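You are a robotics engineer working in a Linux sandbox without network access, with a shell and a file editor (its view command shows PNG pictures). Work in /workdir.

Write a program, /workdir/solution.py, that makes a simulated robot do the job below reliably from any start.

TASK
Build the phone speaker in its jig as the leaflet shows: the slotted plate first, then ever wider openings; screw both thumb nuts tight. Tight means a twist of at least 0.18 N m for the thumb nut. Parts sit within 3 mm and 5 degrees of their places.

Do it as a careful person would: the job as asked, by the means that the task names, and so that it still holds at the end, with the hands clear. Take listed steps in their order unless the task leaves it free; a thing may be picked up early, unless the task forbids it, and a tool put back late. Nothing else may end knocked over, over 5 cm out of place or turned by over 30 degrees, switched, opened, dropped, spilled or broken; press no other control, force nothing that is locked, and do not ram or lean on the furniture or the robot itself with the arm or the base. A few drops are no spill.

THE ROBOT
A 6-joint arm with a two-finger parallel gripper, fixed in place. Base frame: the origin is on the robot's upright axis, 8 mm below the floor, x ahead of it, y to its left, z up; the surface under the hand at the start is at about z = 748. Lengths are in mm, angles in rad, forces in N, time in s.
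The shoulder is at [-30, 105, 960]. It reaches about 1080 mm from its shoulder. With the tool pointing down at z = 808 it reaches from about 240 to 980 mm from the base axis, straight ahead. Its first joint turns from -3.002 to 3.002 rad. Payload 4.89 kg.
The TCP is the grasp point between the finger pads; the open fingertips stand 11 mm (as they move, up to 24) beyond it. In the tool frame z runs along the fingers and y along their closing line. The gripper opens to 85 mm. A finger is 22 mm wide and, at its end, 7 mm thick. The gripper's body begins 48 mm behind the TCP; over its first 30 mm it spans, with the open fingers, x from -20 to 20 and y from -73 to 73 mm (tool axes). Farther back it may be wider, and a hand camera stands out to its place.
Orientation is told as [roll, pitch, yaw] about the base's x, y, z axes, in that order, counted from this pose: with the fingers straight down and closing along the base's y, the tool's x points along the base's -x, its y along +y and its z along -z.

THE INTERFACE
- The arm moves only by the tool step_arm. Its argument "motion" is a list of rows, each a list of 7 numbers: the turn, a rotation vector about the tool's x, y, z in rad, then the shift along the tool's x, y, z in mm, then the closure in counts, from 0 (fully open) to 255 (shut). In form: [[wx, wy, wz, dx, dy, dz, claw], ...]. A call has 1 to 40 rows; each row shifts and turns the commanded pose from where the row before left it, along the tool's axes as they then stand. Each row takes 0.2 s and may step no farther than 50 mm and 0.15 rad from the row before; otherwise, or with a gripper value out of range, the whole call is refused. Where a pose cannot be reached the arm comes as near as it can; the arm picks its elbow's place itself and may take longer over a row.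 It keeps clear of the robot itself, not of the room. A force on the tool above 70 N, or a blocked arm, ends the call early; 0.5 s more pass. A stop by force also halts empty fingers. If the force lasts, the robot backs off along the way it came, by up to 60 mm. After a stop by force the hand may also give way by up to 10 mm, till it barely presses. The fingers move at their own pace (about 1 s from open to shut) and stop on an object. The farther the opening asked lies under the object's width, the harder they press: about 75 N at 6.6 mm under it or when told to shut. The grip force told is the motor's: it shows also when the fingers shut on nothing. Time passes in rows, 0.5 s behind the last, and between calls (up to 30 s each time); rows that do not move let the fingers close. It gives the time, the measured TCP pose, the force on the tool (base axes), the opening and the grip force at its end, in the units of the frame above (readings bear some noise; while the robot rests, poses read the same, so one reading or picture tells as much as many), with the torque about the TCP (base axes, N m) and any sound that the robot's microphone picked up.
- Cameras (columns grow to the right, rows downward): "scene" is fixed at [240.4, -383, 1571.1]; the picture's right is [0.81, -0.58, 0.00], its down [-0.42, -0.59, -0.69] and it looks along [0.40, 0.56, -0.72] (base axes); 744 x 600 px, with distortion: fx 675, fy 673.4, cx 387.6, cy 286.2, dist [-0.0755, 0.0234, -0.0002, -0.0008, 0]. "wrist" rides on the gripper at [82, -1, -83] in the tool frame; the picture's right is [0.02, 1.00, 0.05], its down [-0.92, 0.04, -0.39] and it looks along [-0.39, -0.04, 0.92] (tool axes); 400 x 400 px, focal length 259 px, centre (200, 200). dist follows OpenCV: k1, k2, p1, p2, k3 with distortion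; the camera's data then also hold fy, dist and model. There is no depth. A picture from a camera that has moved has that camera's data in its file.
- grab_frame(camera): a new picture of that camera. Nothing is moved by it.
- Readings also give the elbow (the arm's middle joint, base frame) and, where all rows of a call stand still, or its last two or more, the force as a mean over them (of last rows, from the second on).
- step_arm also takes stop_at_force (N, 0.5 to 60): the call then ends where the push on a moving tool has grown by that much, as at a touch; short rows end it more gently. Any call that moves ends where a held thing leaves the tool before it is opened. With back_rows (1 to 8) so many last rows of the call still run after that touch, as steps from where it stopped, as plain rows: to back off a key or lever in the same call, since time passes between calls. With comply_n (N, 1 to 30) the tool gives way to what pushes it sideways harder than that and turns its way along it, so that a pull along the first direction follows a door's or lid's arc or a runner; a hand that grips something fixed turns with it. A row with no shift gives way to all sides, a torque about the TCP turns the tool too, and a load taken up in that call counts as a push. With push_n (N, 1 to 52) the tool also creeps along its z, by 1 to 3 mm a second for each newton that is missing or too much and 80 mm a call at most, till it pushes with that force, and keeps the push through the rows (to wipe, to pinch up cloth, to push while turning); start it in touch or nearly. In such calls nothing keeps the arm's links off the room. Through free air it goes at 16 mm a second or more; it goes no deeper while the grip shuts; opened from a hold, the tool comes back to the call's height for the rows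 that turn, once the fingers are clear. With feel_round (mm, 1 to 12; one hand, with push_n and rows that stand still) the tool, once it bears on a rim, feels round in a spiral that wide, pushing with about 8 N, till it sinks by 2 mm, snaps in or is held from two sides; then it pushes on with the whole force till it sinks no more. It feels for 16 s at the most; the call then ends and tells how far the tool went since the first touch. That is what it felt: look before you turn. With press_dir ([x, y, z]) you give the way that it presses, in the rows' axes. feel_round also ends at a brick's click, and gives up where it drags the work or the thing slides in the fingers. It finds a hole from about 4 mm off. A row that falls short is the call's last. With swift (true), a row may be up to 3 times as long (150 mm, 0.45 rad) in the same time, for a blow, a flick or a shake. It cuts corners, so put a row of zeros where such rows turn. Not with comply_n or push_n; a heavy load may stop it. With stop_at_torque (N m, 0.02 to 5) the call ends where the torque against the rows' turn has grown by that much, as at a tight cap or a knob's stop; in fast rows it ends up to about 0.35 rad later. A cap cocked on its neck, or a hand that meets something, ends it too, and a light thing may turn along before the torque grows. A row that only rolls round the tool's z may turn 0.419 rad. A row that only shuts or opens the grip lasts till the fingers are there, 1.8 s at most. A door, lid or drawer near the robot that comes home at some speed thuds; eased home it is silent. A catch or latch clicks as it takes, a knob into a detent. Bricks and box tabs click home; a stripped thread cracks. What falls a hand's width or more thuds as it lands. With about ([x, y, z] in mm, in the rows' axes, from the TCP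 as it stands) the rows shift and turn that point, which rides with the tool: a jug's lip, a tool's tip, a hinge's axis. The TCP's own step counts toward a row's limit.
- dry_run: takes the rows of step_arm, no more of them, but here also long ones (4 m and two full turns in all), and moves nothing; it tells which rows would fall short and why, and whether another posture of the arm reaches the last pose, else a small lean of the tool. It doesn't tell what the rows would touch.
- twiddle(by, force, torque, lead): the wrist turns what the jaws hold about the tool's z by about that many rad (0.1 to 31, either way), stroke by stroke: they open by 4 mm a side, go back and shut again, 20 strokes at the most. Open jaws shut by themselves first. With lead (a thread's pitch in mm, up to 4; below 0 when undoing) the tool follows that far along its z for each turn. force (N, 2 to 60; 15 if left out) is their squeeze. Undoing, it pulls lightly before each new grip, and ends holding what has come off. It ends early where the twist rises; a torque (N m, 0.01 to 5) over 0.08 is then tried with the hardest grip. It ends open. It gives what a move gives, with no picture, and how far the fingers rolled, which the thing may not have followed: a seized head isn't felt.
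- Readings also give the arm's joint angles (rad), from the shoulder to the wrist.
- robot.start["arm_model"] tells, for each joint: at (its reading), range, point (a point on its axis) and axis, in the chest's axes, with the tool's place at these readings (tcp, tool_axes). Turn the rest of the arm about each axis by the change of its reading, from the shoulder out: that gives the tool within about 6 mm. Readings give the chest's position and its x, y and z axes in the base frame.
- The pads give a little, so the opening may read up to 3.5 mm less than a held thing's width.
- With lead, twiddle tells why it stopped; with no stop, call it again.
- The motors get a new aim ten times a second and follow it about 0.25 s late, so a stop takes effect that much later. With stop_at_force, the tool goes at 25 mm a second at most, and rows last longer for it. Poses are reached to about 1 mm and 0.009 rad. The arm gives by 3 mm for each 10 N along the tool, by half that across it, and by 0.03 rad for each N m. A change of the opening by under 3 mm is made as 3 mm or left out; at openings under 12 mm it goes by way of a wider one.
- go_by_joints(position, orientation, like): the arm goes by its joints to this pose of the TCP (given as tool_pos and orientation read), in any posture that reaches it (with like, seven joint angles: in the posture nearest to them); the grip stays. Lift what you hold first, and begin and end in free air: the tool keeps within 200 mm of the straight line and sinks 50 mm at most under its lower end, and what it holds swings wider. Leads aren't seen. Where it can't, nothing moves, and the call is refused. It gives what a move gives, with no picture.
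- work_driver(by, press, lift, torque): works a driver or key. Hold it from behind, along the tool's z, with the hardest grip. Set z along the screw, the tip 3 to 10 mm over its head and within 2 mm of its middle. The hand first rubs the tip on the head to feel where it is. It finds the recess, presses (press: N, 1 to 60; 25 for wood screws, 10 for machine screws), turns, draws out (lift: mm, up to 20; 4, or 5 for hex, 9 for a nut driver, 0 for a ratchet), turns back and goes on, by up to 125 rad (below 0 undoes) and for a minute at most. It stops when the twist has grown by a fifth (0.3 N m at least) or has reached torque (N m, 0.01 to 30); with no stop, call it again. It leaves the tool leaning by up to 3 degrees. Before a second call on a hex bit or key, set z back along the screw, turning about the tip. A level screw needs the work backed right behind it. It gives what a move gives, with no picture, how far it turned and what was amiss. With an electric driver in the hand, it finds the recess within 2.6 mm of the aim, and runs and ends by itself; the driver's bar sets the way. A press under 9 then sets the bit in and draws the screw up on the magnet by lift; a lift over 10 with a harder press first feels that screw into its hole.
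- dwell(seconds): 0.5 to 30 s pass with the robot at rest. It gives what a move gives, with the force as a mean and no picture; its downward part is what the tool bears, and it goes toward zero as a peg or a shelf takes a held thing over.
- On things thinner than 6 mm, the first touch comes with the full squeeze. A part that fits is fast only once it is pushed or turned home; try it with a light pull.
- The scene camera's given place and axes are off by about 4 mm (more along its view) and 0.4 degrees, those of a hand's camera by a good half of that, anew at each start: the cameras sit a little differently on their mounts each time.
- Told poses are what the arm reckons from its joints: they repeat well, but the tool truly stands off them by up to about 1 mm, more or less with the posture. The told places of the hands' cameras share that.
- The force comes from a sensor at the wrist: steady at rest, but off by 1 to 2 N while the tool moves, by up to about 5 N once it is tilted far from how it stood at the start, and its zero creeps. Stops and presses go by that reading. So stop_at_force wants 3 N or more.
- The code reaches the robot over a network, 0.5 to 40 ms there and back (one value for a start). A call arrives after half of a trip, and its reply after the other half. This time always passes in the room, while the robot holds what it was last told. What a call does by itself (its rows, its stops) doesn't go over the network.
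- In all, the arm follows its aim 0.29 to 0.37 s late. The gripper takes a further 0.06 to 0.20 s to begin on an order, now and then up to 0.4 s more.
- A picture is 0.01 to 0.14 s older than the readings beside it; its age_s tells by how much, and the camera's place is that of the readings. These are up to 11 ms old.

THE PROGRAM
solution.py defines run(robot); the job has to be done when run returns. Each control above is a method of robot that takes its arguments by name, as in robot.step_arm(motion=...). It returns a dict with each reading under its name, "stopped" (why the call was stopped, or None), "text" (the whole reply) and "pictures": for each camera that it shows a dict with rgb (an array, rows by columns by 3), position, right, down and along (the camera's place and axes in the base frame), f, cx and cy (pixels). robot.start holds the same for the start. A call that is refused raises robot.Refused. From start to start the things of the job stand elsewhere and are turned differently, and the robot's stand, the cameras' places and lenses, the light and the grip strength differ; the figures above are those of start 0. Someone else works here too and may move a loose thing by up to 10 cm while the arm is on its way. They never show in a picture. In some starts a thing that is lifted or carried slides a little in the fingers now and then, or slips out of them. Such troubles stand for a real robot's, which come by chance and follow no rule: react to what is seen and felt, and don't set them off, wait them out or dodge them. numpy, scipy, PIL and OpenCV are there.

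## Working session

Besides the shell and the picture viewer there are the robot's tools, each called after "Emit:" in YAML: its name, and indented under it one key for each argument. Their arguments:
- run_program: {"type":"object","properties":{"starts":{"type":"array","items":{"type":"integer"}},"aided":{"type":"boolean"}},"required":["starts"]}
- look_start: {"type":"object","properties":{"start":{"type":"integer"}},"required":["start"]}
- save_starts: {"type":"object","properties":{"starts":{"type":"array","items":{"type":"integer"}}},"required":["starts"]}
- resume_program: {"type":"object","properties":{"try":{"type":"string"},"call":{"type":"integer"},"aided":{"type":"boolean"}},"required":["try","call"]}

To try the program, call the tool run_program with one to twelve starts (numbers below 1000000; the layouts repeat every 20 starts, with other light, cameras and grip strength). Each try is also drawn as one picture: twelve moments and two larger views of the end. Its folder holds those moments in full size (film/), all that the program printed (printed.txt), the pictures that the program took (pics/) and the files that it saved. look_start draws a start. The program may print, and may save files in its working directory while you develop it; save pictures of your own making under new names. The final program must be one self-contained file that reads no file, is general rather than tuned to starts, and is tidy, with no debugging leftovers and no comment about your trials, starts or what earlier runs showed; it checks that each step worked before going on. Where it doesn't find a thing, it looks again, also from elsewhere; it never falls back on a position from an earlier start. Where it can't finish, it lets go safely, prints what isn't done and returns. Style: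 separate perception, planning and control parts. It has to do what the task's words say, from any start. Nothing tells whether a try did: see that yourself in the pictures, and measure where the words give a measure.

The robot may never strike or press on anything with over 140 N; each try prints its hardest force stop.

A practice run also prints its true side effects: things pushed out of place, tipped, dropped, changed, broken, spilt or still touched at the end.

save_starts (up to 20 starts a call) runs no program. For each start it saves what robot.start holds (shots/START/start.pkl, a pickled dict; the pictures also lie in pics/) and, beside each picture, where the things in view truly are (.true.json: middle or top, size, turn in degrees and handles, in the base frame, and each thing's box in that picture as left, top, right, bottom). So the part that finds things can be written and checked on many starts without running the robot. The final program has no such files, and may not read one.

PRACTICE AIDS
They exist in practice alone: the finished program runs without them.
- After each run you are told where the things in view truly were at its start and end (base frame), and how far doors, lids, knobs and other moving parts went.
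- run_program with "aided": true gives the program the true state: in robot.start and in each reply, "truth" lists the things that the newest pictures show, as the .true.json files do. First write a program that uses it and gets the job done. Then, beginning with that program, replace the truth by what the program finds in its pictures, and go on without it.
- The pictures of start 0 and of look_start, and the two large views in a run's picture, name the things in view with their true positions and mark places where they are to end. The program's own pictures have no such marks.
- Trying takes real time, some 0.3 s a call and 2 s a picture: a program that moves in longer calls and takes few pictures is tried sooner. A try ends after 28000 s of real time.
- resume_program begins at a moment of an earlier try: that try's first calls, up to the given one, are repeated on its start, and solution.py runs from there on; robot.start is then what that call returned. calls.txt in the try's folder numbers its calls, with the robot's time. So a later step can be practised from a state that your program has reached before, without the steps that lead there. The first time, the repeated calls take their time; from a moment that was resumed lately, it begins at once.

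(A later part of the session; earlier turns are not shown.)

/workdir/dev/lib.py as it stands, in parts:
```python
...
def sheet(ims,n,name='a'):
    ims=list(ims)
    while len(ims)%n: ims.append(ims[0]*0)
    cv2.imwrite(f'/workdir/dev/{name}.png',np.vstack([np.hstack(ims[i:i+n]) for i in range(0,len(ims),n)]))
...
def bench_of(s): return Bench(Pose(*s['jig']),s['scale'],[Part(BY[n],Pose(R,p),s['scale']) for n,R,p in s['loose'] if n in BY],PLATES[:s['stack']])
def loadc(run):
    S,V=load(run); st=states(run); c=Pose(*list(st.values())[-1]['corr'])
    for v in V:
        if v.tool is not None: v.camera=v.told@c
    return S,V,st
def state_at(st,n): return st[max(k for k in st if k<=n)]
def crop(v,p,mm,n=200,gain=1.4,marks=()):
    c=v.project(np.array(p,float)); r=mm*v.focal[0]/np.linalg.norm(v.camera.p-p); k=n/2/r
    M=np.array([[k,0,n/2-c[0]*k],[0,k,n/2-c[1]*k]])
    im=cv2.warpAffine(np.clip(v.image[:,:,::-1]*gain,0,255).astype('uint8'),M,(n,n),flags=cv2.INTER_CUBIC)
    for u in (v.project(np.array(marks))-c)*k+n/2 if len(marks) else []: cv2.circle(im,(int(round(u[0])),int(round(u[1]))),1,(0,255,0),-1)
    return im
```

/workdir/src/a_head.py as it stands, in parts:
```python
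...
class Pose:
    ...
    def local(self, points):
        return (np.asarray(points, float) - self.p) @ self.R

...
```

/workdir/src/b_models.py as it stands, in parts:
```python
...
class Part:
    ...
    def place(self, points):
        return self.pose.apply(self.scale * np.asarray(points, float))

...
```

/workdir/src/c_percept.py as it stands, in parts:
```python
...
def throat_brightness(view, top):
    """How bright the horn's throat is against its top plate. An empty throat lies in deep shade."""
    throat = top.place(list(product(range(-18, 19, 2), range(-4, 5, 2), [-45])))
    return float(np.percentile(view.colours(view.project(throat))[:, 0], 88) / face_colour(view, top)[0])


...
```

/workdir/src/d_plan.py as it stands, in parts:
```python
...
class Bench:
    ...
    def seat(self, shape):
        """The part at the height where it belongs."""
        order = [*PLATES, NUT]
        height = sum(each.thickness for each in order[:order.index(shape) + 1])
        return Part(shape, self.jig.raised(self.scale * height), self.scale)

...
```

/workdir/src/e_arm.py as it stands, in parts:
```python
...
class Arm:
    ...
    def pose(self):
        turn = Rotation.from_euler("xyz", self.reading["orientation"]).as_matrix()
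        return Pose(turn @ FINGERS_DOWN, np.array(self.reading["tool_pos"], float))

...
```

```bash
cd /workdir && cat src/c_percept.py
```

```text
# ======================================================================================
# Perception
# ======================================================================================

SURE, LIKELY = 0.72, 0.55
LEVEL = (0.0, 0.0, 0.0, 1e9, 1e9, 0.0)
SLIDING = (0.0, 0.0, 1e9, 1e9, 1e9, 1e9)


class View:
    """A picture with its camera. For the wrist camera, the pixels that show the gripper are masked."""

    def __init__(self, picture, tool=None, opening=FULL_OPENING, correction=Pose()):
        axes = np.stack([picture[name] for name in ("right", "down", "along")], axis=1)
        self.told = Pose(rotation(rotation_vector(axes)), np.array(picture["position"], float))
        self.camera = self.told @ correction
        self.tool = tool
        self.focal = np.array([picture["f"], picture.get("fy") or picture["f"]])
        self.centre = np.array([picture["cx"], picture["cy"]]) - 0.5
        self.distortion = picture.get("dist")
        self.image = cv2.GaussianBlur(np.asarray(picture["rgb"], np.float32), (0, 0), 0.6)
        self.clear = np.zeros(self.image.shape[:2], np.uint8)
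        self.clear[2:-2, 2:-2] = 1
        if tool is not None:
            for block in gripper_blocks(opening):
                corners = self.project(tool.apply(block)).round().astype(np.int32)
                cv2.fillConvexPoly(self.clear, cv2.convexHull(corners), 0)

    def project(self, points):
        local = self.camera.local(points)
        xy = np.clip(local[..., :2] / np.maximum(local[..., 2:], 1e-3), -5, 5)
        if self.distortion is not None:
            k1, k2, p1, p2, k3 = self.distortion
            x, y = xy[..., 0], xy[..., 1]
            r2 = x * x + y * y
            radial = 1 + r2 * (k1 + r2 * (k2 + r2 * k3))
            bent = np.stack([x * radial + 2 * p1 * x * y + p2 * (r2 + 2 * x * x),
                             y * radial + p1 * (r2 + 2 * y * y) + 2 * p2 * x * y], axis=-1)
            xy = np.where(r2[..., None] < 1.0, bent, xy)
        return xy * self.focal + self.centre

    def cast(self, points, height):
        """Where the lines of sight through these points meet a level plane."""
        sight = points - self.camera.p
        return self.camera.p + sight * (height - self.camera.p[2]) / sight[..., 2:]

    def shows(self, pixels):
        index = np.clip(pixels.round().astype(int), 0, np.array(self.clear.shape[::-1]) - 1)
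        return self.clear[index[..., 1], index[..., 0]] > 0

    def colours(self, pixels):
        grid = np.asarray(pixels, np.float32).reshape(-1, pixels.shape[-2], 2)
        values = cv2.remap(self.image, grid, None, cv2.INTER_CUBIC, borderMode=cv2.BORDER_REPLICATE)
        return np.maximum(values, 0).reshape(*pixels.shape[:-1], 3)


def colour_distance(colours, reference):
    """Difference of colours in which hue counts for more than shade."""
    ratio = np.log((colours + 8.0) / (reference + 8.0))
    shade = ratio.mean(axis=-1)
    return np.hypot(shade, 2.0 * np.linalg.norm(ratio - shade[..., None], axis=-1))


def level_grid(centre, radius, cell):
    x, y = np.meshgrid(*[np.arange(-radius, radius, cell)] * 2)
    return np.stack([x, y, np.zeros_like(x)], axis=-1) + centre


def peaks(scores, window, count):
    """The indices of the highest local maxima."""
    index = np.argwhere((scores == ndimage.maximum_filter(scores, window)) & (scores > 0.2))
    return index[np.argsort(-scores[tuple(index.T)])[:count]]


class EdgeMap:
    """The edges of a view, laid onto a level plane, for finding parts whose place is unknown."""

    def __init__(self, view, centre, radius, cell=1.5):
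        self.cell = cell
        self.places = level_grid(centre, radius, cell)
        pixels = view.project(self.places)
        seen = ndimage.binary_erosion(view.shows(pixels), iterations=2)
        smooth = cv2.GaussianBlur(np.log(view.colours(pixels) + 20.0), (0, 0), 0.7)
        gradient = (cv2.Sobel(smooth, cv2.CV_32F, 1, 0) + 1j * cv2.Sobel(smooth, cv2.CV_32F, 0, 1)) / 8
        doubled = (gradient ** 2).sum(axis=-1)
        directions = (doubled / (abs(doubled) + 0.08 ** 2) * seen).astype(np.complex64)
        self.spectrum = fft.fft2(directions, [fft.next_fast_len(n + int(PLATE_LENGTH / 2 / cell)) for n in seen.shape])

    def scores(self, points, normals):
        """For each place, how well the edges agree with an outline that is centred there."""
        cells = np.round(points / self.cell).astype(int)
        template = np.zeros_like(self.spectrum)
        np.add.at(template, (cells[:, 1], cells[:, 0]), (normals[:, 0] + 1j * normals[:, 1]) ** 2)
        scores = fft.ifft2(self.spectrum * fft.fft2(template).conj()).real / len(points)
        return scores[:len(self.places), :len(self.places)]

    def outlines(self, shape, scale, count, yaws=np.radians(np.arange(0, 180, 2.0))):
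        """The level poses at which the shape's edges fit best."""
        turns = [rotation(yaw * UP).T for yaw in yaws]
        scores = np.array([self.scores(scale * shape.points @ turn, shape.normals @ turn) for turn in turns])
        return [Pose.level(self.places[row, column], yaws[scores[:, row, column].argmax()])
                for row, column in peaks(scores.max(axis=0), 15, count)]


@dataclass
class EdgeMatch:
    """For the edge points of a part that a view shows: where the picture has them, and how clearly."""
    index: np.ndarray
    pixels: np.ndarray
    normals: np.ndarray
    offset: np.ndarray
    weight: np.ndarray


def match_edges(view, part, reach):
    """Looks across each edge, up to `reach` mm either way, for the place where the face's colour ends.

    A wall in view may have the face's shade, so its lower edge is accepted in place of its upper one.
    """
    points = part.place(part.shape.points)
    outward = part.shape.normals @ part.pose.R.T
    pixels = view.project(points)
    index = np.nonzero(view.shows(pixels))[0]
    face = view.project(part.place(part.shape.face))
    face = face[view.shows(face)]
    if len(index) < 12 or len(face) < 4:
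        return None
    points, outward, pixels = points[index], outward[index], pixels[index]
    tangents = unit(view.project(points + 0.2 * np.cross(part.pose.R[:, 2], outward)) - pixels)
    normals = tangents[:, ::-1] * [1, -1]
    normals *= np.sign(((view.project(points + 0.2 * outward) - pixels) * normals).sum(axis=1))[:, None]

    sight = view.camera.p - points
    spread = np.clip(reach * view.focal[0] / np.linalg.norm(sight, axis=1), 1.5, 30.0)
    wall = ((view.project(points - part.scale * part.shape.walls[index, None] * part.pose.R[:, 2]) - pixels) * normals).sum(axis=1)
    wall *= (wall > 2.0) & (wall < 40.0)
    steps = np.arange(-2 * np.ceil(spread.max()) - 6, 2 * np.ceil((spread + wall).max()) + 7) / 2
    profile = view.colours(pixels[:, None] + steps[None, :, None] * normals[:, None])
    colour = np.median(view.colours(face), axis=0)
    slope = np.linalg.norm(np.roll(profile, -1, 1) - np.roll(profile, 1, 1), axis=-1) / (np.linalg.norm(colour) + 20)
    likeness = 1 / (1 + (colour_distance(np.roll(profile, 4, 1), colour) / 0.35) ** 2)
    clarity = slope ** 2 / (slope ** 2 + 0.08 ** 2) * likeness
    beyond = np.where(steps > 0.65 * wall[:, None], wall[:, None], 0.0)
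    remoteness = abs(steps - beyond) / spread[:, None]
    crests = (slope >= np.roll(slope, 1, 1)) & (slope > np.roll(slope, -1, 1)) & (remoteness <= 1)
    score = clarity * crests * (1 - 0.4 * remoteness ** 2) * np.where(beyond > 0, 0.5, 1.0)
    rows, best = np.arange(len(index)), np.clip(score.argmax(axis=1), 2, len(steps) - 3)
    before, top, after = (slope[rows, best + k] for k in (-2, 0, 2))
    offset = steps[best] - beyond[rows, best]
    offset += np.clip(0.5 * (after - before) / np.maximum(2 * top - before - after, 1e-6), -0.5, 0.5)
    weight = np.where(score[rows, best] > 0, clarity[rows, best], 0.0)
    return EdgeMatch(index, pixels + offset[:, None] * normals, normals, offset, weight)


def edge_equations(view, part, match, tolerance):
    """Residuals in pixels, robust weights, and the derivatives by the part's pose, its scale and the camera's pose."""
    points = part.place(part.shape.points[match.index])
    local = view.camera.local(points)
    residual = ((view.project(points) - match.pixels) * match.normals).sum(axis=1)
    across = match.normals * view.focal / local[:, 2:]
    by_local = np.column_stack([across, -(across * local[:, :2]).sum(axis=1) / local[:, 2]])
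    by_point = by_local @ view.camera.R.T
    arm = points - part.pose.p
    by_pose = np.hstack([by_point, np.cross(arm, by_point)])
    by_scale = (by_point * arm).sum(axis=1) / part.scale
    by_camera = -np.hstack([by_local, np.cross(local, by_local)])
    outward = part.shape.normals[match.index] @ part.pose.R.T
    wall_in_view = (outward * (view.camera.p - points)).sum(axis=1) > 0
    soft = np.maximum(0.35, tolerance * view.focal[0] / local[:, 2])
    weight = match.weight * np.where(wall_in_view, 0.5, 1.0) / (1 + (residual / soft) ** 2) ** 2
    return residual, weight, by_pose, by_scale, by_camera


def nudged(pose, step):
    return Pose(rotation(step[3:6]) @ pose.R, pose.p + step[:3])


def edge_support(views, part):
    """The share of the part's edges in view that the pictures bear out, with each kind of edge counting alike."""
    found, shown = np.zeros(3), np.zeros(3)
    for view in views:
        match = match_edges(view, part, 0.8)
        if match is not None:
            limit = max(0.9, 0.55 * view.focal[0] / np.linalg.norm(view.camera.p - part.pose.p))
            section = part.shape.section[match.index]
            found += np.bincount(section, (abs(match.offset) < limit) & (match.weight > 0.15), 3)
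            shown += np.bincount(section, minlength=3)
    needed = 0.5 * np.bincount(part.shape.section, minlength=3)
    return float(np.average(found / np.maximum(np.maximum(shown, needed), 1), weights=(needed > 0) * [2, 2, 1]))


def fit_part(views, part, reaches=(6.0, 4.0, 2.0, 1.0, 0.8), stiffness=(0.0, 0.0, 0.0, 20.0, 20.0, 0.0)):
    """Pulls the part onto the edges in the views; `stiffness` holds it to its first pose, axis by axis."""
    start, prior = part.pose, np.diag(np.array(stiffness) + [1e-3, 1e-3, 1e-3, 1.0, 1.0, 1.0])
    for reach in reaches:
        matches = [(view, match_edges(view, part, reach)) for view in views]
        for tolerance in (reach, reach / 2, reach / 3, reach / 4):
            drift = np.concatenate([part.pose.p - start.p, rotation_vector(part.pose.R @ start.R.T)])
            normal, pull = prior.copy(), prior @ drift
            for view, match in matches:
                if match is not None:
                    residual, weight, by_pose, _, _ = edge_equations(view, part, match, tolerance)
                    normal += (by_pose.T * weight) @ by_pose
                    pull += (by_pose.T * weight) @ residual
            part = replace(part, pose=nudged(part.pose, -np.linalg.solve(normal, pull)))
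    return replace(part, support=edge_support(views, part))


def calibrate(views, parts, correction):
    """Fits all parts to all wrist views at once, along with the kit's scale and the camera's seat on its bracket.

    The unknowns are, in this order: the camera's correction, the scale, a widening of all faces by blur,
    each part's pose, and for each view how far the arm truly stood off its told place.
    """
    first_view = 8 + 6 * len(parts)
    sigma = np.concatenate([[2.5] * 3, [0.006] * 3, [1.0, 0.3], ([100.0] * 3 + [1.0] * 3) * len(parts),
                            [0.25] * (3 * len(views))])
    prior = (0.6 / sigma) ** 2
    blur, stand_off = 0.0, np.zeros((len(views), 3))
    for reach in (7.0, 5.0, 3.0, 2.0, 1.0, 0.8):
        matches = [(v, k, match_edges(view, part, reach)) for v, view in enumerate(views)
                   for k, part in enumerate(parts) if unit(view.camera.p - part.pose.p)[2] > 0.6]
        for tolerance in (reach, reach / 2, reach / 4):
            state = np.concatenate([correction.p, rotation_vector(correction.R), [0.0, blur],
                                    np.zeros(6 * len(parts)), stand_off.ravel()])
            normal, pull = np.diag(prior), prior * state
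            for v, k, match in matches:
                if match is None:
                    continue
                widened = replace(match, pixels=match.pixels - blur * match.normals)
                residual, weight, by_pose, by_scale, by_camera = edge_equations(views[v], parts[k], widened, tolerance)
                rows = np.column_stack([by_camera, by_scale, np.ones(len(weight)), by_pose, -by_pose[:, :3]])
                at = np.r_[0:8, 8 + 6 * k:14 + 6 * k, first_view + 3 * v:first_view + 3 * v + 3]
                normal[np.ix_(at, at)] += (rows.T * weight) @ rows
                pull[at] += (rows.T * weight) @ residual
            step = -np.linalg.solve(normal, pull)
            correction = correction @ Pose(rotation(step[3:6]), step[:3])
            blur += step[7]
            stand_off += step[first_view:].reshape(-1, 3)
            parts = [replace(part, pose=nudged(part.pose, step[8 + 6 * k:]), scale=part.scale + step[6])
                     for k, part in enumerate(parts)]
            for view, shift in zip(views, stand_off):
                view.camera = Pose(p=shift.copy()) @ view.told @ correction
    return correction, [replace(part, support=edge_support(views, part)) for part in parts]


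def identify_plate(views, pose, scale, shapes):
    """Of the given shapes, the one that fits best at about this pose."""
    outline = fit_part(views, Part(BLANK, pose, scale), (6.0, 4.0, 2.0, 1.0))
    guesses = [Part(shape, outline.pose, scale) for shape in shapes]
    if SLOTTED in shapes:
        guesses.append(Part(SLOTTED, outline.pose.turned(np.pi), scale))
    guesses.sort(key=lambda guess: -edge_support(views, guess))
    return max((fit_part(views, guess, (2.0, 1.0, 0.8)) for guess in guesses[:2]), key=lambda part: part.support)


def level_poses(view, centre, radius, scale):
    """Poses around a place at which the view may show a plate lying flat."""
    return EdgeMap(view, centre, radius).outlines(BLANK, scale, 13)


def leaning_poses(view, centre, radius, scale):
    """Poses around a place at which the view may show a plate leaning on something."""
    edges = EdgeMap(view, centre, radius, cell=2.5)
    stances = [Pose(rotation([0, pitch, 0]) @ rotation([roll, 0, 0]), height * UP) for pitch, roll, height in product(
        (0.0, 0.3, -0.3, 0.55, -0.55, 0.75, -0.75), (0.0, 0.5, -0.5, 0.8, -0.8), (-5, 20, 45, 70, 90))
        if height + BOARD_THICKNESS > 40 * abs(pitch)]
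    turns = [Pose.level(centre, yaw) for yaw in np.radians(np.arange(0, 180, 3.0))]
    rim, outward = scale * BLANK.points[BLANK.section == Shape.OUTER], BLANK.normals[BLANK.section == Shape.OUTER]

    def silhouette(pose):
        wall_in_view = (outward * (pose.local(view.camera.p) - rim)).sum(axis=1, keepdims=True) > 0
        edge = rim - wall_in_view * scale * BLANK.thickness * UP
        points, ahead = (view.cast(pose.apply(edge + step * np.cross(UP, outward)), centre[2]) for step in (0, 1))
        return points - view.cast(pose.p, centre[2]), unit(np.cross(ahead - points, UP))

    scores, choices = [], []
    for turn in turns:
        by_stance = np.array([edges.scores(*silhouette(turn @ stance)) for stance in stances])
        scores.append(by_stance.max(axis=0))
        choices.append(by_stance.argmax(axis=0))
    for k, row, column in peaks(np.array(scores), 5, 60):
        pose = turns[k] @ stances[choices[k][row, column]]
        shift = edges.places[row, column] - view.cast(pose.p, centre[2])
        sight = view.camera.local(view.cast(pose.apply(rim), centre[2]) + shift)
        _, vectors, places, _ = cv2.solvePnPGeneric(rim, sight[:, :2] / sight[:, 2:], np.eye(3), None, flags=cv2.SOLVEPNP_IPPE)
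        for vector, place in zip(vectors, places):
            if np.isfinite(vector).all():
                yield view.camera @ Pose(rotation(vector.ravel()), place.ravel())


def find_plates(view, poses, scale, shapes=tuple(PLATES), needed=SURE):
    """The plates that a view shows at about these poses, each in the pose that fits best."""
    found = sorted((identify_plate([view], pose, scale, shapes) for pose in poses), key=lambda plate: plate.support)
    return list({plate.shape: plate for plate in found if plate.support > needed}.values())


def refit_part(views, part):
    """Fits a part anew; as long as that turns out poorly, also from starts that are tilted and slid."""
    best = fit_part(views, part)
    for slide, roll, pitch in product((0, -9, 9), (0.0, 0.3, -0.3), (0.0, 0.12, -0.12, 0.3, -0.3)):
        if best.support < SURE:
            start = part.pose @ Pose(rotation([roll, pitch, 0]), np.array([slide, 0.0, 0.0]))
            best = max(best, fit_part(views, replace(part, pose=start)), key=lambda fit: fit.support)
    return best


def yellowness(colours):
    red, green, blue = np.moveaxis(colours + 8.0, -1, 0)
    return np.log(np.minimum(red, green) / blue)


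def brass_spots(view, centre, radius):
    """Places around `centre` where a patch of a nut's size is yellower than its surroundings, the clearest first."""
    places = level_grid(centre, radius + 30.0, 2.0)
    pixels = view.project(places)
    yellow = yellowness(view.colours(pixels))
    ring = np.hypot(*np.mgrid[-15:16, -15:16]).round() == 15
    lead = ndimage.median_filter(yellow, 7) - ndimage.percentile_filter(yellow, 85, footprint=ring)
    lead = cv2.GaussianBlur(lead * ndimage.binary_erosion(view.shows(pixels), iterations=5), (0, 0), 1.5)
    return [places[row + 15, column + 15] for row, column in peaks(lead[15:-15, 15:-15], 15, 6)]


class BrassPatch:
    """The lines of sight around a brass spot, each with how surely it meets brass."""

    def __init__(self, view, spot):
        self.camera, self.sight = view.camera.p, unit(spot - view.camera.p)
        axes = np.linalg.svd(self.sight[None])[2][1:]
        self.across = circle_edge((0, 0), 1.0, 32)[:, :2] @ axes
        offsets = level_grid(np.zeros(3), 32.0, 1.3)[..., :2].reshape(-1, 2)
        radii = np.linalg.norm(offsets, axis=1)
        pixels = view.project(spot + offsets @ axes)
        yellow = yellowness(view.colours(pixels))
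        brass, ground = np.median(yellow[radii < 7]), np.percentile(yellow[radii > 27], 85)
        used = view.shows(pixels) & (radii < 32)
        self.rays = unit(spot + offsets[used] @ axes - self.camera)
        self.brass = special.expit(16 * ((yellow[used] - ground) / max(brass - ground, 0.1) - 0.25))

    def cover(self, middle, axis, scale):
        """How surely each line of sight meets a nut whose knob has this middle and whose collar points along the axis."""
        offsets = (self.camera + (middle - self.camera) @ self.sight * self.rays - middle) @ self.across.T / scale
        along = self.across @ axis
        radial = np.sqrt(np.maximum(1 - along ** 2, 0))
        knob = NUT_RADIUS * radial + KNOB_HEIGHT / 2 * abs(along)
        collar = COLLAR_RADIUS * radial + (NUT_HEIGHT - KNOB_HEIGHT / 2) * np.maximum(along, 0)
        return special.expit(2 * np.maximum((knob - offsets).min(axis=1), (collar - offsets).min(axis=1)))


def fit_tumbled_nut(patches, place, scale):
    """The nut, lying any way, whose silhouettes match the patches best; support is their overlap."""
    def misfit(state):
        return np.concatenate([*(patch.cover(place + state[:3], unit(state[3:]), scale) - patch.brass for patch in patches),
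                               0.02 * state[:3], [np.linalg.norm(state[3:]) - 15.0]])

    sideways = [np.eye(3) - np.outer(patch.sight, patch.sight) for patch in patches]
    shift = np.linalg.solve(sum(sideways) + 1e-3 * np.eye(3), sum(m @ (patch.camera - place) for m, patch in zip(sideways, patches)))
    axes = [unit(np.array([x, y, z])) for x, y, _, _ in circle_edge((0, 0), 1.0, 6) for z in (0.0, -1.5)]
    best = min((optimize.least_squares(misfit, [*shift, *15.0 * axis], max_nfev=25, ftol=1e-3) for axis in axes), key=lambda fit: fit.cost)
    middle, axis = place + best.x[:3], unit(best.x[3:])
    overlap = 1 - 2 * best.cost / sum(patch.brass.sum() for patch in patches)
    level = unit(np.cross(UP + [1e-6, 0, 0], axis))
    if abs(axis[2]) < 0.65:
        return Part(ON_SIDE, Pose(np.column_stack([axis, level, np.cross(axis, level)]), middle).shifted(z=scale * NUT_RADIUS), scale, overlap)
    top = axis * np.sign(axis[2])
    return Part(TILTED, Pose(np.column_stack([np.cross(level, top), level, top]), middle).shifted(z=scale * KNOB_HEIGHT / 2), scale, overlap)


def fit_flat_nut(views, place, scale, floors):
    """The nut, lying on either face, that fits best at about this place. Its size tells its distance poorly, so each floor is tried."""
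    found = []
    for floor, shape in product(floors, (NUT, UPTURNED)):
        start = Pose(p=views[0].cast(place, floor + scale * KNOB_HEIGHT)).at_height(floor + scale * NUT_HEIGHT)
        found.append(fit_part(views, Part(shape, start, scale), (4.0, 2.0, 1.0, 0.8), SLIDING))
    return max(found, key=lambda nut: nut.support)


def find_nuts(views, centre, radius, scale, floors):
    """The thumb nuts that the views show around a place: by their edges if they lie flat, else by their colour."""
    view = views[0]
    spots = brass_spots(view, centre, radius)
    for ring in EdgeMap(view, centre, radius + NUT_RADIUS).outlines(NUT, scale, 8, yaws=[0.0]):
        others = [spot for spot in spots if np.linalg.norm(spot - ring.p) > 15]
        if len(others) < len(spots) or is_brass(face_colour(view, Part(NUT, ring, scale))):
            nut = fit_flat_nut(views, ring.p, scale, floors)
            if nut.support > SURE:
                spots = others
                yield nut
    for spot in spots:
        seen = [[spot], *(brass_spots(other, spot, 40.0) for other in views[1:])]
        if all(seen):
            nut = fit_tumbled_nut([BrassPatch(view, places[0]) for view, places in zip(views, seen)], spot, scale)
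            if nut.support > 0.85:
                flat = fit_flat_nut(views, nut.pose.p, scale, floors)
                yield flat if flat.support > SURE else nut


def face_colour(view, part):
    return np.median(view.colours(view.project(part.place(part.shape.face))), axis=0)


def is_brass(colours):
    red, green, blue = np.moveaxis(colours + 4.0, -1, 0)
    return (green > 0.55 * red) & (green < 1.1 * red) & (blue < 0.55 * green)


def throat_brightness(view, top):
    """How bright the horn's throat is against its top plate. An empty throat lies in deep shade."""
    throat = top.place(list(product(range(-18, 19, 2), range(-4, 5, 2), [-45])))
    return float(np.percentile(view.colours(view.project(throat))[:, 0], 88) / face_colour(view, top)[0])


def stud_evidence(view, back):
    """The share of both studs' length along which the picture shows something unlike what lies on either side."""
    shares = []
    for side in (-1, 1):
        axis = back.place([side * STUD_OFFSET, 0, 0]) + back.scale * np.linspace(10, STUD_HEIGHT - 2, 20)[:, None] * UP
        across = unit(np.cross(UP, view.camera.p - axis[0]))
        lines = axis + np.arange(-3, 3.1, 0.5)[:, None, None] * across
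        left, middle, right = (view.colours(view.project(lines + 6.0 * k * across)) for k in (-1, 0, 1))
        unlike = np.minimum(colour_distance(middle, left), colour_distance(middle, right))
        shares.append(((unlike > 0.25) & view.shows(view.project(lines))).mean(axis=1).max())
    return min(shares)


def centred_on_colour(view, part):
    """The part, slid to where its outline best parts the face's colour from other colours; support tells how well."""
    shifts = np.array(list(product(np.arange(-20.0, 20.1, 1.0), np.arange(-10.0, 10.1, 1.0), [0.0])))
    colour = face_colour(view, part)
    inside, outside = (np.minimum(2.0 * colour_distance(view.colours(view.project(
        part.place(shifts[:, None] + part.shape.points + gap * part.shape.normals))), colour), 1.0) for gap in (-3, 3))
    score = (outside - inside).mean(axis=1)
    return replace(part, pose=Pose(part.pose.R, part.place(shifts[score.argmax()])), support=float(score.max()))


def find_back(view, centre, radius, scale):
    """The speaker's back: a plate's outline with two studs standing on it. None if the view doesn't show it."""
    guesses = [centred_on_colour(view, Part(BACK, pose, scale))
               for pose in EdgeMap(view, centre, radius).outlines(BACK, scale, 50)]
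    found = [fit_part([view], guess, (2.5, 1.5, 1.0), LEVEL) for guess in guesses if guess.support > 0.25]
    found = [replace(back, support=back.support * stud_evidence(view, back)) for back in found]
    return max((back for back in found if back.support > 0.4), key=lambda back: back.support, default=None)


def contrast(view, points, steps):
    """The squared difference of the log colours at a step before and behind each point."""
    before, behind = (np.log(view.colours(view.project(points + way * steps)) + 8.0) for way in (-1, 1))
    return ((before - behind) ** 2).sum(axis=-1)


def find_stud(view, tip, scale):
    """The middle of a stud's chamfered end near `tip`, seen from above. None if there is none."""
    centres = level_grid(tip, 5.0, 0.1).reshape(-1, 1, 3)
    ring = np.pad(circle_edge((0, 0), 1.0, 32)[:, :2], ((0, 0), (0, 1)))
    score = 0.0
    for radius in (STUD_END_RADIUS, STUD_RADIUS):
        across, along = (contrast(view, centres + scale * radius * ring, 0.3 * way) for way in (ring, np.cross(UP, ring)))
        score += ((across - along) / (across + along + 0.05 ** 2)).mean(axis=1) / 2
    return centres[score.argmax(), 0] if score.max() > 0.4 else None


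def clutter(view, lines):
    """The share of these short lines on which the picture shows something lighter or darker than the ground."""
    shade = np.log(view.colours(view.project(lines)).mean(axis=-1) + 8.0)
    return float((abs(shade - np.median(shade, axis=1, keepdims=True)).max(axis=1) > 0.3).mean())


def size_factor(sightings):
    """How much larger the plates are than was assumed, from (view, plate) pairs that show them from several places."""
    factors = []
    for (view_a, a), (view_b, b) in combinations(sightings, 2):
        baseline = view_b.camera.p - view_a.camera.p
        if a.shape is b.shape and np.linalg.norm(baseline) > 150:
            apparent = baseline + a.pose.p - b.pose.p
            factors.append(baseline @ apparent / (apparent @ apparent))
    return float(np.median(factors)) if factors else 1.0


def resized(view, part, factor):
    """The part that looks the same in this view but is larger, and so farther away, by a factor."""
    position = view.camera.p + factor * (part.pose.p - view.camera.p)
    return replace(part, pose=Pose(part.pose.R, position), scale=factor * part.scale)
```

```bash
cd /workdir && sed -n 85,175p src/d_plan.py; cat dev/wrap.py dev/drop.py dev/lib.py dev/sub.py; ls dev runs | head -150
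```

```text
    def distance(self, points):
        beyond = abs(self.pose.local(points)[:, None] - (self.low + self.high) / 2) - (self.high - self.low) / 2
        return float((np.linalg.norm(np.maximum(beyond, 0), axis=-1) + np.minimum(beyond.max(axis=-1), 0)).min())


def clearance(solids, points):
    return min(solid.distance(points) for solid in solids)


@dataclass
class Bench:
    """What is known of the work. The jig's frame lies on the speaker's back, with y pointing away from the robot.

    `loose` has the parts that lie about, `stack` the shapes on the studs, `screwed` the sides whose stud has a nut,
    and `tight` those where that nut is tight.
    """
    jig: Pose
    scale: float
    loose: list
    stack: list = field(default_factory=list)
    screwed: set = field(default_factory=set)
    tight: set = field(default_factory=set)

    def place(self, point):
        return self.jig.apply(self.scale * np.asarray(point, float))

    def stud_tip(self, side):
        return self.place([side * STUD_OFFSET, 0, STUD_HEIGHT])

    def seat(self, shape):
        """The part at the height where it belongs."""
        order = [*PLATES, NUT]
        height = sum(each.thickness for each in order[:order.index(shape) + 1])
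        return Part(shape, self.jig.raised(self.scale * height), self.scale)

    def stroke_yaw(self, side):
        """The tool's yaw over this stud that leaves the wrist the longest clockwise turn."""
        return Posture(tool_pose(self.stud_tip(side), 0.0)).heading + WRIST_LIMIT

    @property
    def heading(self):
        return self.jig.yaw + np.pi / 2

    @property
    def stacking_yaw(self):
        """The tool's yaw that has the fingers on either side of the stack."""
        return self.jig.yaw + np.pi

    @property
    def board_height(self):
        return self.jig.p[2] - self.scale * BACK.thickness

    @property
    def stack_height(self):
        return self.jig.p[2] + self.scale * sum(shape.thickness for shape in self.stack)

    @property
    def floors(self):
        """The heights of the board, of the table under it and of the stack's top."""
        return self.board_height, self.board_height - self.scale * BOARD_THICKNESS, self.stack_height

    @property
    def travel_height(self):
        return self.stud_tip(1)[2] + 55.0

    def may_be_loose(self, part):
        """False for what is on the leaflet or far from the board, and for a nut that is screwed on or rests on nothing."""
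        x, y, z = self.jig.local(part.pose.p) / self.scale
        if abs(x) > BOARD_END + 160 or y > BOARD_REAR + 15 or z < -50:
            return False
        return part.shape in PLATES or (all(np.hypot(x - side * STUD_OFFSET, y) > 20 for side in self.screwed)
                                        and clearance([self.ground(), *self.speaker()], [part.pose.p]) < 45)

    def note(self, parts):
        """Takes in newer sightings of loose parts."""
        for part in filter(self.may_be_loose, parts):
            self.forget(part)
            self.loose.append(part)

    def forget(self, part):
        self.loose = [old for old in self.loose if not same_thing(old, part)]

    def places_to_search(self, near):
        spots = [(0, 60), (-240, 60), (240, 60), (240, -120), (0, -120), (-240, -120), (-450, 60), (450, 60)]
        places = [near, *sorted((self.place([x, y, 0]) for x, y in spots), key=lambda at: np.linalg.norm(at - near))]
        return [np.array([*place[:2], self.board_height]) for place in places]

    def ground(self):
        """The board and the table, set a little low, since the fingers may feel for them."""
        top = -BACK.thickness - 3.5


# ---- development recorder ----
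import pickle as _pickle, time as _time, traceback as _tb
np.set_printoptions(precision=2, suppress=True, linewidth=200)
_LOG = []
def log(*a): _LOG.append(' '.join(str(x) for x in a))
def fp(p): return f"{p.p} rv{np.degrees(rotation_vector(rotation(-p.yaw*UP)@p.R@(np.eye(3) if p.R[2,2]>0 else np.diag([1,-1,-1.]))))[:2]} yaw {np.degrees(p.yaw):.2f}"
class _Rec:
    def __init__(s, robot):
        s._r = robot; s.start = robot.start; s.Refused = robot.Refused; s.shots = []; s.last = robot.start; s.n = 0
    def __getattr__(s, name):
        f = getattr(s._r, name)
        def call(**kw):
            r = f(**kw); s.n += 1
            if name == 'grab_frame':
                s.shots.append((s.n, r['pictures'][kw['camera']], {k: v for k, v in s.last.items() if k != 'pictures'}, r.get('truth')))
                log(f"  #{s.n} shot {len(s.shots)-1} {kw['camera']}")
            elif name != 'dry_run':
                s.last = r
                std = ('t:', 'tool_pos', 'orientation', 'force:', 'torque:', 'grip_', 'joint', 'elbow', 'chest', 'truth')
                extra = ' | '.join(l for l in r['text'].splitlines() if not l.startswith(std))
                o = {k: (round(v, 2) if isinstance(v, float) else v) for k, v in kw.items() if k != 'motion'}
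                log(f"  #{s.n} t{r['t']} {name[:4]}{len(kw.get('motion', []))} {o or ''} p{r['tool_pos']} o{r['orientation']} F{r['force']} T{r['torque']} w{r['grip_width']} g{r['grip_force']} {extra}".replace(', ', ','))
            return r
        return call
def _fmt(x):
    if isinstance(x, Part): return f"<{x.shape.name} {fp(x.pose)} s{x.support:.2f}>"
    if isinstance(x, Pose): return f"<{fp(x)}>"
    if isinstance(x, Shape): return x.name
    if isinstance(x, Grasp): return f"<grasp {fp(x.pose)} w{x.width:.1f} o{x.opening:.1f} d{x.depth:.1f}>"
    if isinstance(x, Bench) and 1: return f"<bench {fp(x.jig)} L{x.scale*160:.2f} {_fmt(x.loose)}>"
    if isinstance(x, (list, tuple)): return '[' + ' '.join(_fmt(y) for y in x) + ']'
    if isinstance(x, (float, np.floating)): return f"{x:.2f}"
    if isinstance(x, (np.ndarray, int, bool, np.bool_, str, type(None))): return str(x)
    return '.'
_STATE = {}
def _trace(owner, name, args=True):
    f = owner[name] if isinstance(owner, dict) else getattr(owner, name)
    def g(*a, **k):
        if not isinstance(owner, dict):
            log('>>', name, _fmt(a[1:]) if args else '')
            b = a[0].bench
            _STATE[_REC.n] = dict(name=name, jig=(b.jig.R, b.jig.p), scale=b.scale, stack=len(b.stack), corr=(a[0].arm.correction.R, a[0].arm.correction.p),
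                                  loose=[(p.shape.name, p.pose.R, p.pose.p) for p in b.loose], shot=len(_REC.shots))
        try: r = f(*a, **k)
        except StepFailed as e:
            log('!!', name, 'FAILED', e); raise
        log('<<', name, _fmt(r), ('moved ' + str(r - a[1])) if name == 'find_stud' and r is not None else '')
        return r
    if isinstance(owner, dict): owner[name] = g
    else: setattr(owner, name, g)
for _n in ('survey', 'find_jig', 'find_stud', 'choose_grasp', 'size_factor', 'fit_tumbled_nut', 'choose_rest'): _trace(globals(), _n)
for _n in [n for n, v in vars(Builder).items() if callable(v) and n not in ('__init__', 'travel', 'look_from', 'require_hold', 'plan_grasp', 'approach', 'bring')]: _trace(Builder, _n)
_run = run
def run(robot):
    global _REC
    rec = _REC = _Rec(robot); t0 = _time.time()
    try:
        _run(rec)
    except BaseException:
        log(_tb.format_exc()); print(_tb.format_exc()[-300:])
    finally:
        log('real', _time.time() - t0)
        open('log.txt', 'w').write('\n'.join(_LOG) + '\n'); _pickle.dump(rec.shots, open('shots.pkl', 'wb')); _pickle.dump(_STATE, open('state.pkl', 'wb'))


# ---- practice only: lets each carried part go once, at a random row of its trip ----
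_DROP = dict(armed=False, done={}, rng=None)
_move0 = Arm.move
def _move(self, *waypoints, step=35.0, **options):
    if not (_DROP['armed'] and len(waypoints) == 5): return _move0(self, *waypoints, step=step, **options)
    _DROP['armed'] = False
    if _DROP['rng'] is None: _DROP['rng'] = np.random.default_rng(int(abs(self.aim.p).sum() * 1000))
    poses = [self.aim]
    for waypoint in waypoints: poses += interpolate(poses[-1], waypoint, step)
    ch = [a.inverse() @ b for a, b in zip(poses, poses[1:])]
    rows = [[*rotation_vector(c.R).tolist(), *c.p.tolist(), self.claw] for c in ch] + [[0] * 6 + [self.claw] for _ in range(3)]
    k = int(_DROP['rng'].integers(3, min(36, len(rows) - 2)))
    self.claw = self.counts(self.opening + 14)
    for r in rows[k:]: r[6] = self.claw
    self.reading = dict(self.robot.step_arm(motion=rows[:k + 3]), stopped=f'DROPPED row {k} of {len(ch)}')
    self.aim = self.pose
    return False
Arm.move = _move
def _arm_drop(name, key):
    f = getattr(Builder, name)
    def g(self, held, **a):
        k = (held.shape.name, tuple(a.values()))
        if held.shape is NUT or (held.shape in PLATES and is_square(held)):
            _DROP['done'][k] = _DROP['done'].get(k, 0) + 1
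            _DROP['armed'] = _DROP['done'][k] <= DROPS[key]
        return f(self, held, **a)
    setattr(Builder, name, g)
_arm_drop('lower_onto_studs', 0); _arm_drop('start_thread', 1)
DROPS = [1, 1]
import glob,pickle,json,time,sys
for f in sorted(glob.glob('/workdir/src/*.py')): exec(compile(open(f).read(),f,'exec'))
np.set_printoptions(precision=2,suppress=True,linewidth=170)
def toolpose(r): return Pose(Rotation.from_euler('xyz',r['orientation']).as_matrix()@FINGERS_DOWN,np.array(r['tool_pos'],float))
def load(run):
    S=pickle.load(open(f'/workdir/runs/{run}/shots.pkl','rb'))
    return S,[View(s[1],toolpose(s[2]) if s[1]['rgb'].shape[0]==400 else None,s[2]['grip_width']) for s in S]
def draw(view,parts,k=2,gain=1.3,mask=True):
    im=cv2.resize(np.clip(view.image[:,:,::-1]*gain,0,255).astype('uint8'),None,fx=k,fy=k,interpolation=cv2.INTER_CUBIC)
    if mask:
        cs,_=cv2.findContours(cv2.resize(view.clear,None,fx=k,fy=k,interpolation=0),cv2.RETR_LIST,cv2.CHAIN_APPROX_SIMPLE); cv2.drawContours(im,cs,-1,(255,0,0),1)
    for p in parts:
        for u in (view.project(p.place(p.shape.points))+.5)*k-.5: cv2.circle(im,(int(round(u[0])),int(round(u[1]))),1 if k>1.5 else 0,(0,255,0),-1)
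    return im
def sheet(ims,n,name='a'):
    ims=list(ims)
    while len(ims)%n: ims.append(ims[0]*0)
    cv2.imwrite(f'/workdir/dev/{name}.png',np.vstack([np.hstack(ims[i:i+n]) for i in range(0,len(ims),n)]))
BY={s.name:s for s in PLATES+[NUT]}
def states(run):
    st=pickle.load(open(f'/workdir/runs/{run}/state.pkl','rb')); return st
def bench_of(s): return Bench(Pose(*s['jig']),s['scale'],[Part(BY[n],Pose(R,p),s['scale']) for n,R,p in s['loose'] if n in BY],PLATES[:s['stack']])
def loadc(run):
    S,V=load(run); st=states(run); c=Pose(*list(st.values())[-1]['corr'])
    for v in V:
        if v.tool is not None: v.camera=v.told@c
    return S,V,st
def state_at(st,n): return st[max(k for k in st if k<=n)]
def crop(v,p,mm,n=200,gain=1.4,marks=()):
    c=v.project(np.array(p,float)); r=mm*v.focal[0]/np.linalg.norm(v.camera.p-p); k=n/2/r
    M=np.array([[k,0,n/2-c[0]*k],[0,k,n/2-c[1]*k]])
    im=cv2.warpAffine(np.clip(v.image[:,:,::-1]*gain,0,255).astype('uint8'),M,(n,n),flags=cv2.INTER_CUBIC)
    for u in (v.project(np.array(marks))-c)*k+n/2 if len(marks) else []: cv2.circle(im,(int(round(u[0])),int(round(u[1]))),1,(0,255,0),-1)
    return im
def sub(f,a,b):
    f='/workdir/src/'+[x for x in __import__('os').listdir('/workdir/src') if x.startswith(f)][0]
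    s=open(f).read(); assert s.count(a)==1,(f,a,s.count(a)); open(f,'w').write(s.replace(a,b))
dev:
a.png
a.py
b.png
base.py
brass.py
cal0.pkl
cal1.pkl
cal13.pkl
cal15.pkl
cal18.pkl
cal3.pkl
cal4.pkl
cal5.pkl
dn.py
drop.py
fall.py
k0.png
k2.png
k7.png
lean.py
lean2.py
lg.sh
lib.py
m0.png
m1.png
m2.png
m3.png
m4.png
mkstate.py
mont.py
nd.py
new.pkl
ns.py
nutz.py
o1.txt
o2.txt
old.pkl
regress.py
show.py
slips.py
state_gen.py
studs.py
sub.py
sum.py
t1.py
t10.py
t11.py
t12.py
t2.py
t3.py
t4.py
t5.py
t6.py
t7.py
t8.py
t9.py
tq.py
turns.py
turns2.py
where.py
wrap.py
x1.py
x2.py
x3.py
x4.py
x5.py
x6.py

runs:
002_start7
003_start7
004_start0
004_start1
004_start13
004_start15
004_start18
004_start3
004_start4
004_start5
005_start7
008_start100
008_start101
008_start103
008_start107
009_start100
009_start101
009_start103
009_start7
010_start100
011_start100
012_start102
012_start104
012_start105
012_start106
012_start108
012_start109
012_start110
012_start111
013_start104
013_start105
014_start112
014_start113
014_start114
014_start115
014_start116
014_start117
014_start118
014_start119
015_start120
015_start121
015_start122
015_start123
016_start124
016_start125
016_start126
016_start127
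017_start128
017_start129
017_start130
017_start131
017_start132
017_start133
018_start133
019_start128
019_start133
020_start131
021_start131
022_start128
023_start133
024_start112
024_start113
024_start114
024_start115
024_start116
024_start117
025_start120
025_start121
025_start124
025_start125
025_start134
025_start135
```

```bash
cd /workdir && cat > dev/thr.py <<'E'
exec(open('/workdir/dev/lib.py').read())
ims=[]
for run in sys.argv[1:]:
    run=run.split('/')[-1]
    S,V,st=loadc(run)
    out=[]
    for i,(s,v) in enumerate(zip(S,V)):
        try: b=bench_of(state_at(st,s[0]))
        except ValueError: continue
        if len(b.stack)<8 or v.tool is None: continue
        c=b.jig.local(v.camera.p)
        if abs(c[0])<80 and abs(c[1])<40:
            top=b.seat(PLATES[-1]); t=throat_brightness(v,top)
            out.append(f"{i}:({c[0]:.0f},{c[1]:.0f},{c[2]:.0f})={t:.2f}")
            if abs(c[0])<50: ims.append(crop(v,top.pose.p,85,240,marks=top.place(list(product((-18,18),(-4,4),[-45])))))
    print(run,' '.join(out))
sheet(ims[::max(1,len(ims)//20)][:20],5)
E
python dev/thr.py runs/025_*
```

```text
025_start120 55:(65,-2,209)=0.09 56:(67,-3,219)=0.10 57:(67,-4,209)=0.12 60:(65,-3,218)=0.12 61:(65,-3,209)=0.12 64:(65,-2,218)=0.10 65:(-65,-3,219)=0.11 66:(-65,-4,209)=0.15 71:(14,36,325)=0.06 74:(-64,-2,219)=0.11 75:(-64,-2,210)=0.16 79:(-64,-2,219)=0.12 80:(-64,-2,209)=0.15 84:(-64,-2,219)=1.30 85:(-64,-2,209)=1.31 86:(-50,-23,324)=0.72 87:(-63,-2,219)=1.07 88:(-64,-2,209)=1.30 89:(24,-20,324)=0.70 90:(-64,-3,220)=1.68 91:(-63,-2,209)=1.39 92:(9,-21,324)=0.75 93:(16,37,325)=0.78 101:(-65,-2,218)=0.97 102:(-65,-2,209)=1.29 103:(7,-33,325)=0.74 104:(14,36,324)=0.81 112:(-66,-3,219)=0.96 113:(-65,-3,209)=1.25 114:(9,-32,325)=0.79 115:(15,35,325)=0.82 123:(-65,-3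,219)=1.78 124:(-65,-3,210)=1.39 125:(8,-32,325)=0.75 126:(15,35,325)=0.80 134:(-65,-2,220)=1.47 135:(-65,-2,210)=1.41 136:(8,-29,326)=0.78 137:(14,37,325)=0.84 145:(-65,-3,220)=1.88 146:(-65,-3,209)=0.84 147:(8,-31,326)=0.75 148:(15,35,325)=0.79 156:(-65,-3,219)=1.39 157:(-65,-3,210)=1.47 158:(9,-32,325)=0.77 159:(15,36,325)=0.79 167:(-66,-3,220)=1.82 168:(-66,-3,210)=1.42 169:(8,-30,326)=0.74 170:(14,35,325)=0.84 178:(-65,-1,219)=1.69 179:(-65,-1,209)=1.39 180:(8,-30,325)=0.77 181:(-64,-2,219)=1.76 182:(-64,-1,209)=1.38 183:(9,-17,325)=0.73 184:(15,38,324)=0.80 192:(-65,-3,219)=1.13 193:(-65,-3,209)=1.30 194:(9,-30,325)=0.66 195:(14,35,325)=0.78 203:(-66,-3,220)=1.43 204:(-66,-3,210)=1.28 205:(8,-31,326)=0.77 206:(15,36,325)=0.80 214:(-64,-2,218)=0.98 215:(-64,-2,208)=1.46 216:(9,-31,324)=0.73 217:(16,36,323)=0.82 225:(-65,-1,218)=0.96 226:(-65,-1,209)=1.26 227:(7,-31,325)=0.74 228:(14,37,324)=0.78 236:(-65,-3,219)=1.78 237:(-64,-3,209)=1.40 238:(8,-31,324)=0.74 239:(15,35,324)=0.77
025_start121 55:(67,1,213)=0.08 56:(65,2,222)=0.09 57:(65,2,213)=0.09 60:(65,2,222)=0.09 61:(65,2,212)=0.09 64:(64,3,223)=0.08 65:(64,3,213)=0.10 69:(65,2,221)=0.10 70:(65,2,211)=0.11 76:(65,2,222)=0.09 77:(65,2,212)=0.09 83:(65,1,222)=0.10 84:(65,1,212)=0.10 89:(66,1,221)=0.07 90:(-65,2,221)=0.10 91:(-65,3,212)=0.11 96:(19,19,328)=0.05 100:(-66,2,222)=0.11
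025_start124 55:(65,-2,209)=0.07 56:(68,-2,219)=0.09 57:(68,-1,209)=0.11 60:(68,-2,220)=0.10 61:(68,-2,210)=0.10 64:(66,-1,220)=1.07 65:(67,-1,210)=1.03 66:(71,-16,326)=0.74 69:(68,-2,221)=1.03 70:(68,-2,210)=1.05 75:(67,-1,218)=1.05 76:(-65,-0,219)=1.02 77:(-65,-2,210)=1.26
025_start125 55:(65,-0,207)=0.08 56:(64,-0,217)=0.08 57:(65,-0,208)=0.10 60:(64,0,217)=0.08 61:(65,0,207)=0.08 64:(63,-1,218)=0.07 65:(63,-0,208)=0.09 69:(64,-0,218)=0.08 70:(64,-0,208)=0.08 74:(63,0,217)=0.78 75:(63,0,208)=0.75 76:(40,-37,325)=0.51 80:(65,0,219)=0.77 81:(-63,-0,217)=1.03 82:(-63,-2,208)=1.19 87:(-24,20,326)=0.52
025_start134 55:(67,1,212)=0.06 56:(64,2,221)=0.06 57:(63,3,211)=0.06 60:(64,2,222)=0.06 61:(65,1,212)=0.08 64:(65,2,222)=0.06 65:(64,2,212)=0.06 69:(64,1,221)=0.74 70:(64,2,211)=0.78 71:(51,-26,329)=0.54 72:(64,1,222)=0.69 73:(64,2,211)=0.75 77:(65,3,221)=0.71 78:(65,3,212)=0.76 84:(64,2,222)=0.76 85:(64,2,212)=0.78 91:(64,2,221)=0.74 92:(64,2,211)=0.73 93:(64,2,221)=0.72 94:(64,2,211)=0.75 95:(-35,-28,329)=0.48 96:(64,2,221)=0.74 97:(64,3,211)=0.75 100:(64,1,221)=0.69 101:(64,1,211)=0.76 102:(79,-12,329)=0.53 103:(69,-1,228)=1.01 106:(64,3,220)=0.70 107:(-66,-0,222)=0.59 108:(-66,-1,212)=1.15 109:(-66,2,221)=0.64 110:(-66,2,211)=1.22 111:(-21,-24,328)=0.67 112:(-66,2,221)=0.65 113:(-66,2,211)=1.20 114:(-16,-25,329)=0.60 115:(-16,32,328)=0.74 119:(-66,2,220)=0.62 120:(-66,2,210)=1.19 121:(-18,-26,328)=0.66 122:(-15,32,328)=0.73 124:(-66,2,220)=0.64 125:(-66,3,210)=1.28 126:(-14,-5,329)=0.58 127:(-15,31,329)=0.61 131:(-65,1,222)=0.52 132:(-65,2,211)=1.16 133:(17,-24,329)=0.61 134:(-65,2,222)=0.53 135:(-65,2,212)=1.12 136:(-17,-19,330)=0.56 137:(-14,31,330)=0.57 145:(-64,2,220)=0.58 146:(-65,2,210)=1.24 147:(-17,-28,329)=0.57 148:(-14,31,329)=0.60 156:(-66,2,221)=0.63 157:(-66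,1,211)=1.12 158:(-16,-27,329)=0.55 159:(-15,32,329)=0.72 170:(-65,1,221)=0.56 171:(-66,0,211)=1.09 172:(-18,-27,328)=0.59 173:(-14,30,328)=0.69 175:(-65,1,221)=0.59 176:(-64,0,210)=1.22 177:(-15,-14,328)=0.61 178:(-15,31,329)=0.75 180:(-65,1,220)=0.63 181:(-66,1,211)=1.09 182:(-14,1,328)=0.57 183:(-16,31,329)=0.67 191:(-66,3,221)=0.57 192:(-66,4,211)=1.31 193:(-15,-1,329)=0.63 194:(-15,33,329)=0.55 202:(-65,2,222)=0.57 203:(-65,1,212)=1.07 204:(20,-24,330)=0.63 205:(-14,32,330)=0.65 213:(-65,3,222)=0.55 214:(-65,3,211)=1.18 215:(14,-30,329)=0.60 216:(-15,33,329)=0.71 224:(-67,3,221)=0.55 225:(-67,4,212)=1.08 226:(15,-24,329)=0.59 227:(-14,31,329)=0.71 235:(-66,2,221)=0.65 236:(-67,2,211)=1.25 237:(17,-25,329)=0.61 238:(-16,32,329)=0.71 246:(-65,2,221)=0.58 247:(-65,1,211)=1.13 248:(21,-32,328)=0.62 249:(-14,31,328)=0.70 257:(-66,1,221)=1.01 258:(-64,2,211)=1.22 259:(15,-30,330)=0.59 260:(-15,31,330)=0.57 268:(-65,2,221)=0.66 269:(-65,2,210)=1.13 270:(19,-30,328)=0.56 271:(-15,32,328)=0.72
025_start135 55:(68,-3,211)=0.06 56:(69,-0,220)=0.08 57:(69,-1,210)=0.10 61:(68,-0,221)=0.10 62:(68,0,212)=0.11 65:(68,0,221)=0.92 66:(68,0,211)=0.95 67:(71,-21,328)=0.63 68:(69,0,221)=0.95 69:(68,0,211)=1.00 72:(68,0,222)=0.93 73:(69,0,211)=0.96 77:(69,-0,221)=0.93 78:(69,-0,212)=0.98 79:(69,-1,222)=0.93 80:(69,-1,212)=0.96 81:(8,-24,328)=0.62 84:(69,-1,221)=0.95 85:(69,-0,212)=0.97 86:(69,-1,221)=0.96 87:(69,-0,212)=1.00 88:(5,-21,328)=0.61 92:(69,-1,220)=0.93 93:(-63,1,221)=0.96 94:(-63,-0,212)=0.98 95:(-63,0,221)=0.85 96:(-64,1,211)=0.95 97:(5,-21,328)=0.67 98:(7,38,327)=0.72 106:(-63,0,222)=1.39 107:(-63,-0,211)=1.10 108:(5,-28,328)=0.65 109:(7,37,328)=0.71 117:(-64,0,222)=0.98 118:(-64,0,212)=1.09 119:(3,-22,328)=0.64 120:(6,36,329)=0.70 128:(-63,1,223)=1.28 129:(-63,1,213)=0.77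 130:(4,-27,330)=0.64 131:(7,38,330)=0.76 139:(-63,1,221)=0.87 140:(-63,1,212)=1.07 141:(4,-28,328)=0.63 142:(6,37,328)=0.75 150:(-63,-1,223)=1.32 151:(-63,0,211)=1.00 152:(4,-29,329)=0.67 153:(6,38,328)=0.72 161:(-64,-1,222)=0.90 162:(-64,-1,212)=1.11 163:(4,-28,329)=0.60 164:(6,37,328)=0.75 172:(-63,1,221)=0.83 173:(-62,0,212)=1.01 174:(5,-25,328)=0.63 175:(8,38,328)=0.76 183:(-64,0,222)=0.87 184:(-64,0,212)=1.05 185:(3,-30,329)=0.66 186:(6,37,328)=0.73 194:(-64,0,222)=0.89 195:(-64,1,212)=1.03 196:(3,-22,329)=0.67 197:(6,37,328)=0.74 205:(-63,-1,223)=1.21 206:(-63,-0,213)=0.78 207:(5,-29,330)=0.64 208:(6,36,329)=0.74 216:(-63,0,222)=0.88 217:(-63,-0,212)=1.08 218:(4,-28,329)=0.64 219:(7,37,329)=0.74 227:(-64,-0,223)=0.88 228:(-64,-0,212)=1.09 229:(4,-27,329)=0.62 230:(6,37,329)=0.75 238:(-63,1,222)=0.87 239:(-63,1,212)=0.88 240:(4,-26,329)=0.66 241:(6,38,329)=0.76 249:(-63,0,223)=1.02 250:(-63,1,213)=1.08 251:(4,-21,330)=0.65 252:(6,39,329)=0.75 260:(-63,0,221)=0.88 261:(-64,-1,212)=1.06 262:(3,-20,329)=0.66 263:(6,37,328)=0.71 271:(-63,0,223)=1.38 272:(-63,0,211)=0.94 273:(4,-21,328)=0.64 274:(6,37,328)=0.73 282:(-63,1,221)=0.86 283:(-63,1,211)=1.03 284:(5,-21,328)=0.64 285:(7,37,328)=0.74 293:(-64,-1,222)=0.97 294:(-64,-1,212)=1.12 295:(2,-21,328)=0.60 296:(5,37,328)=0.73
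```

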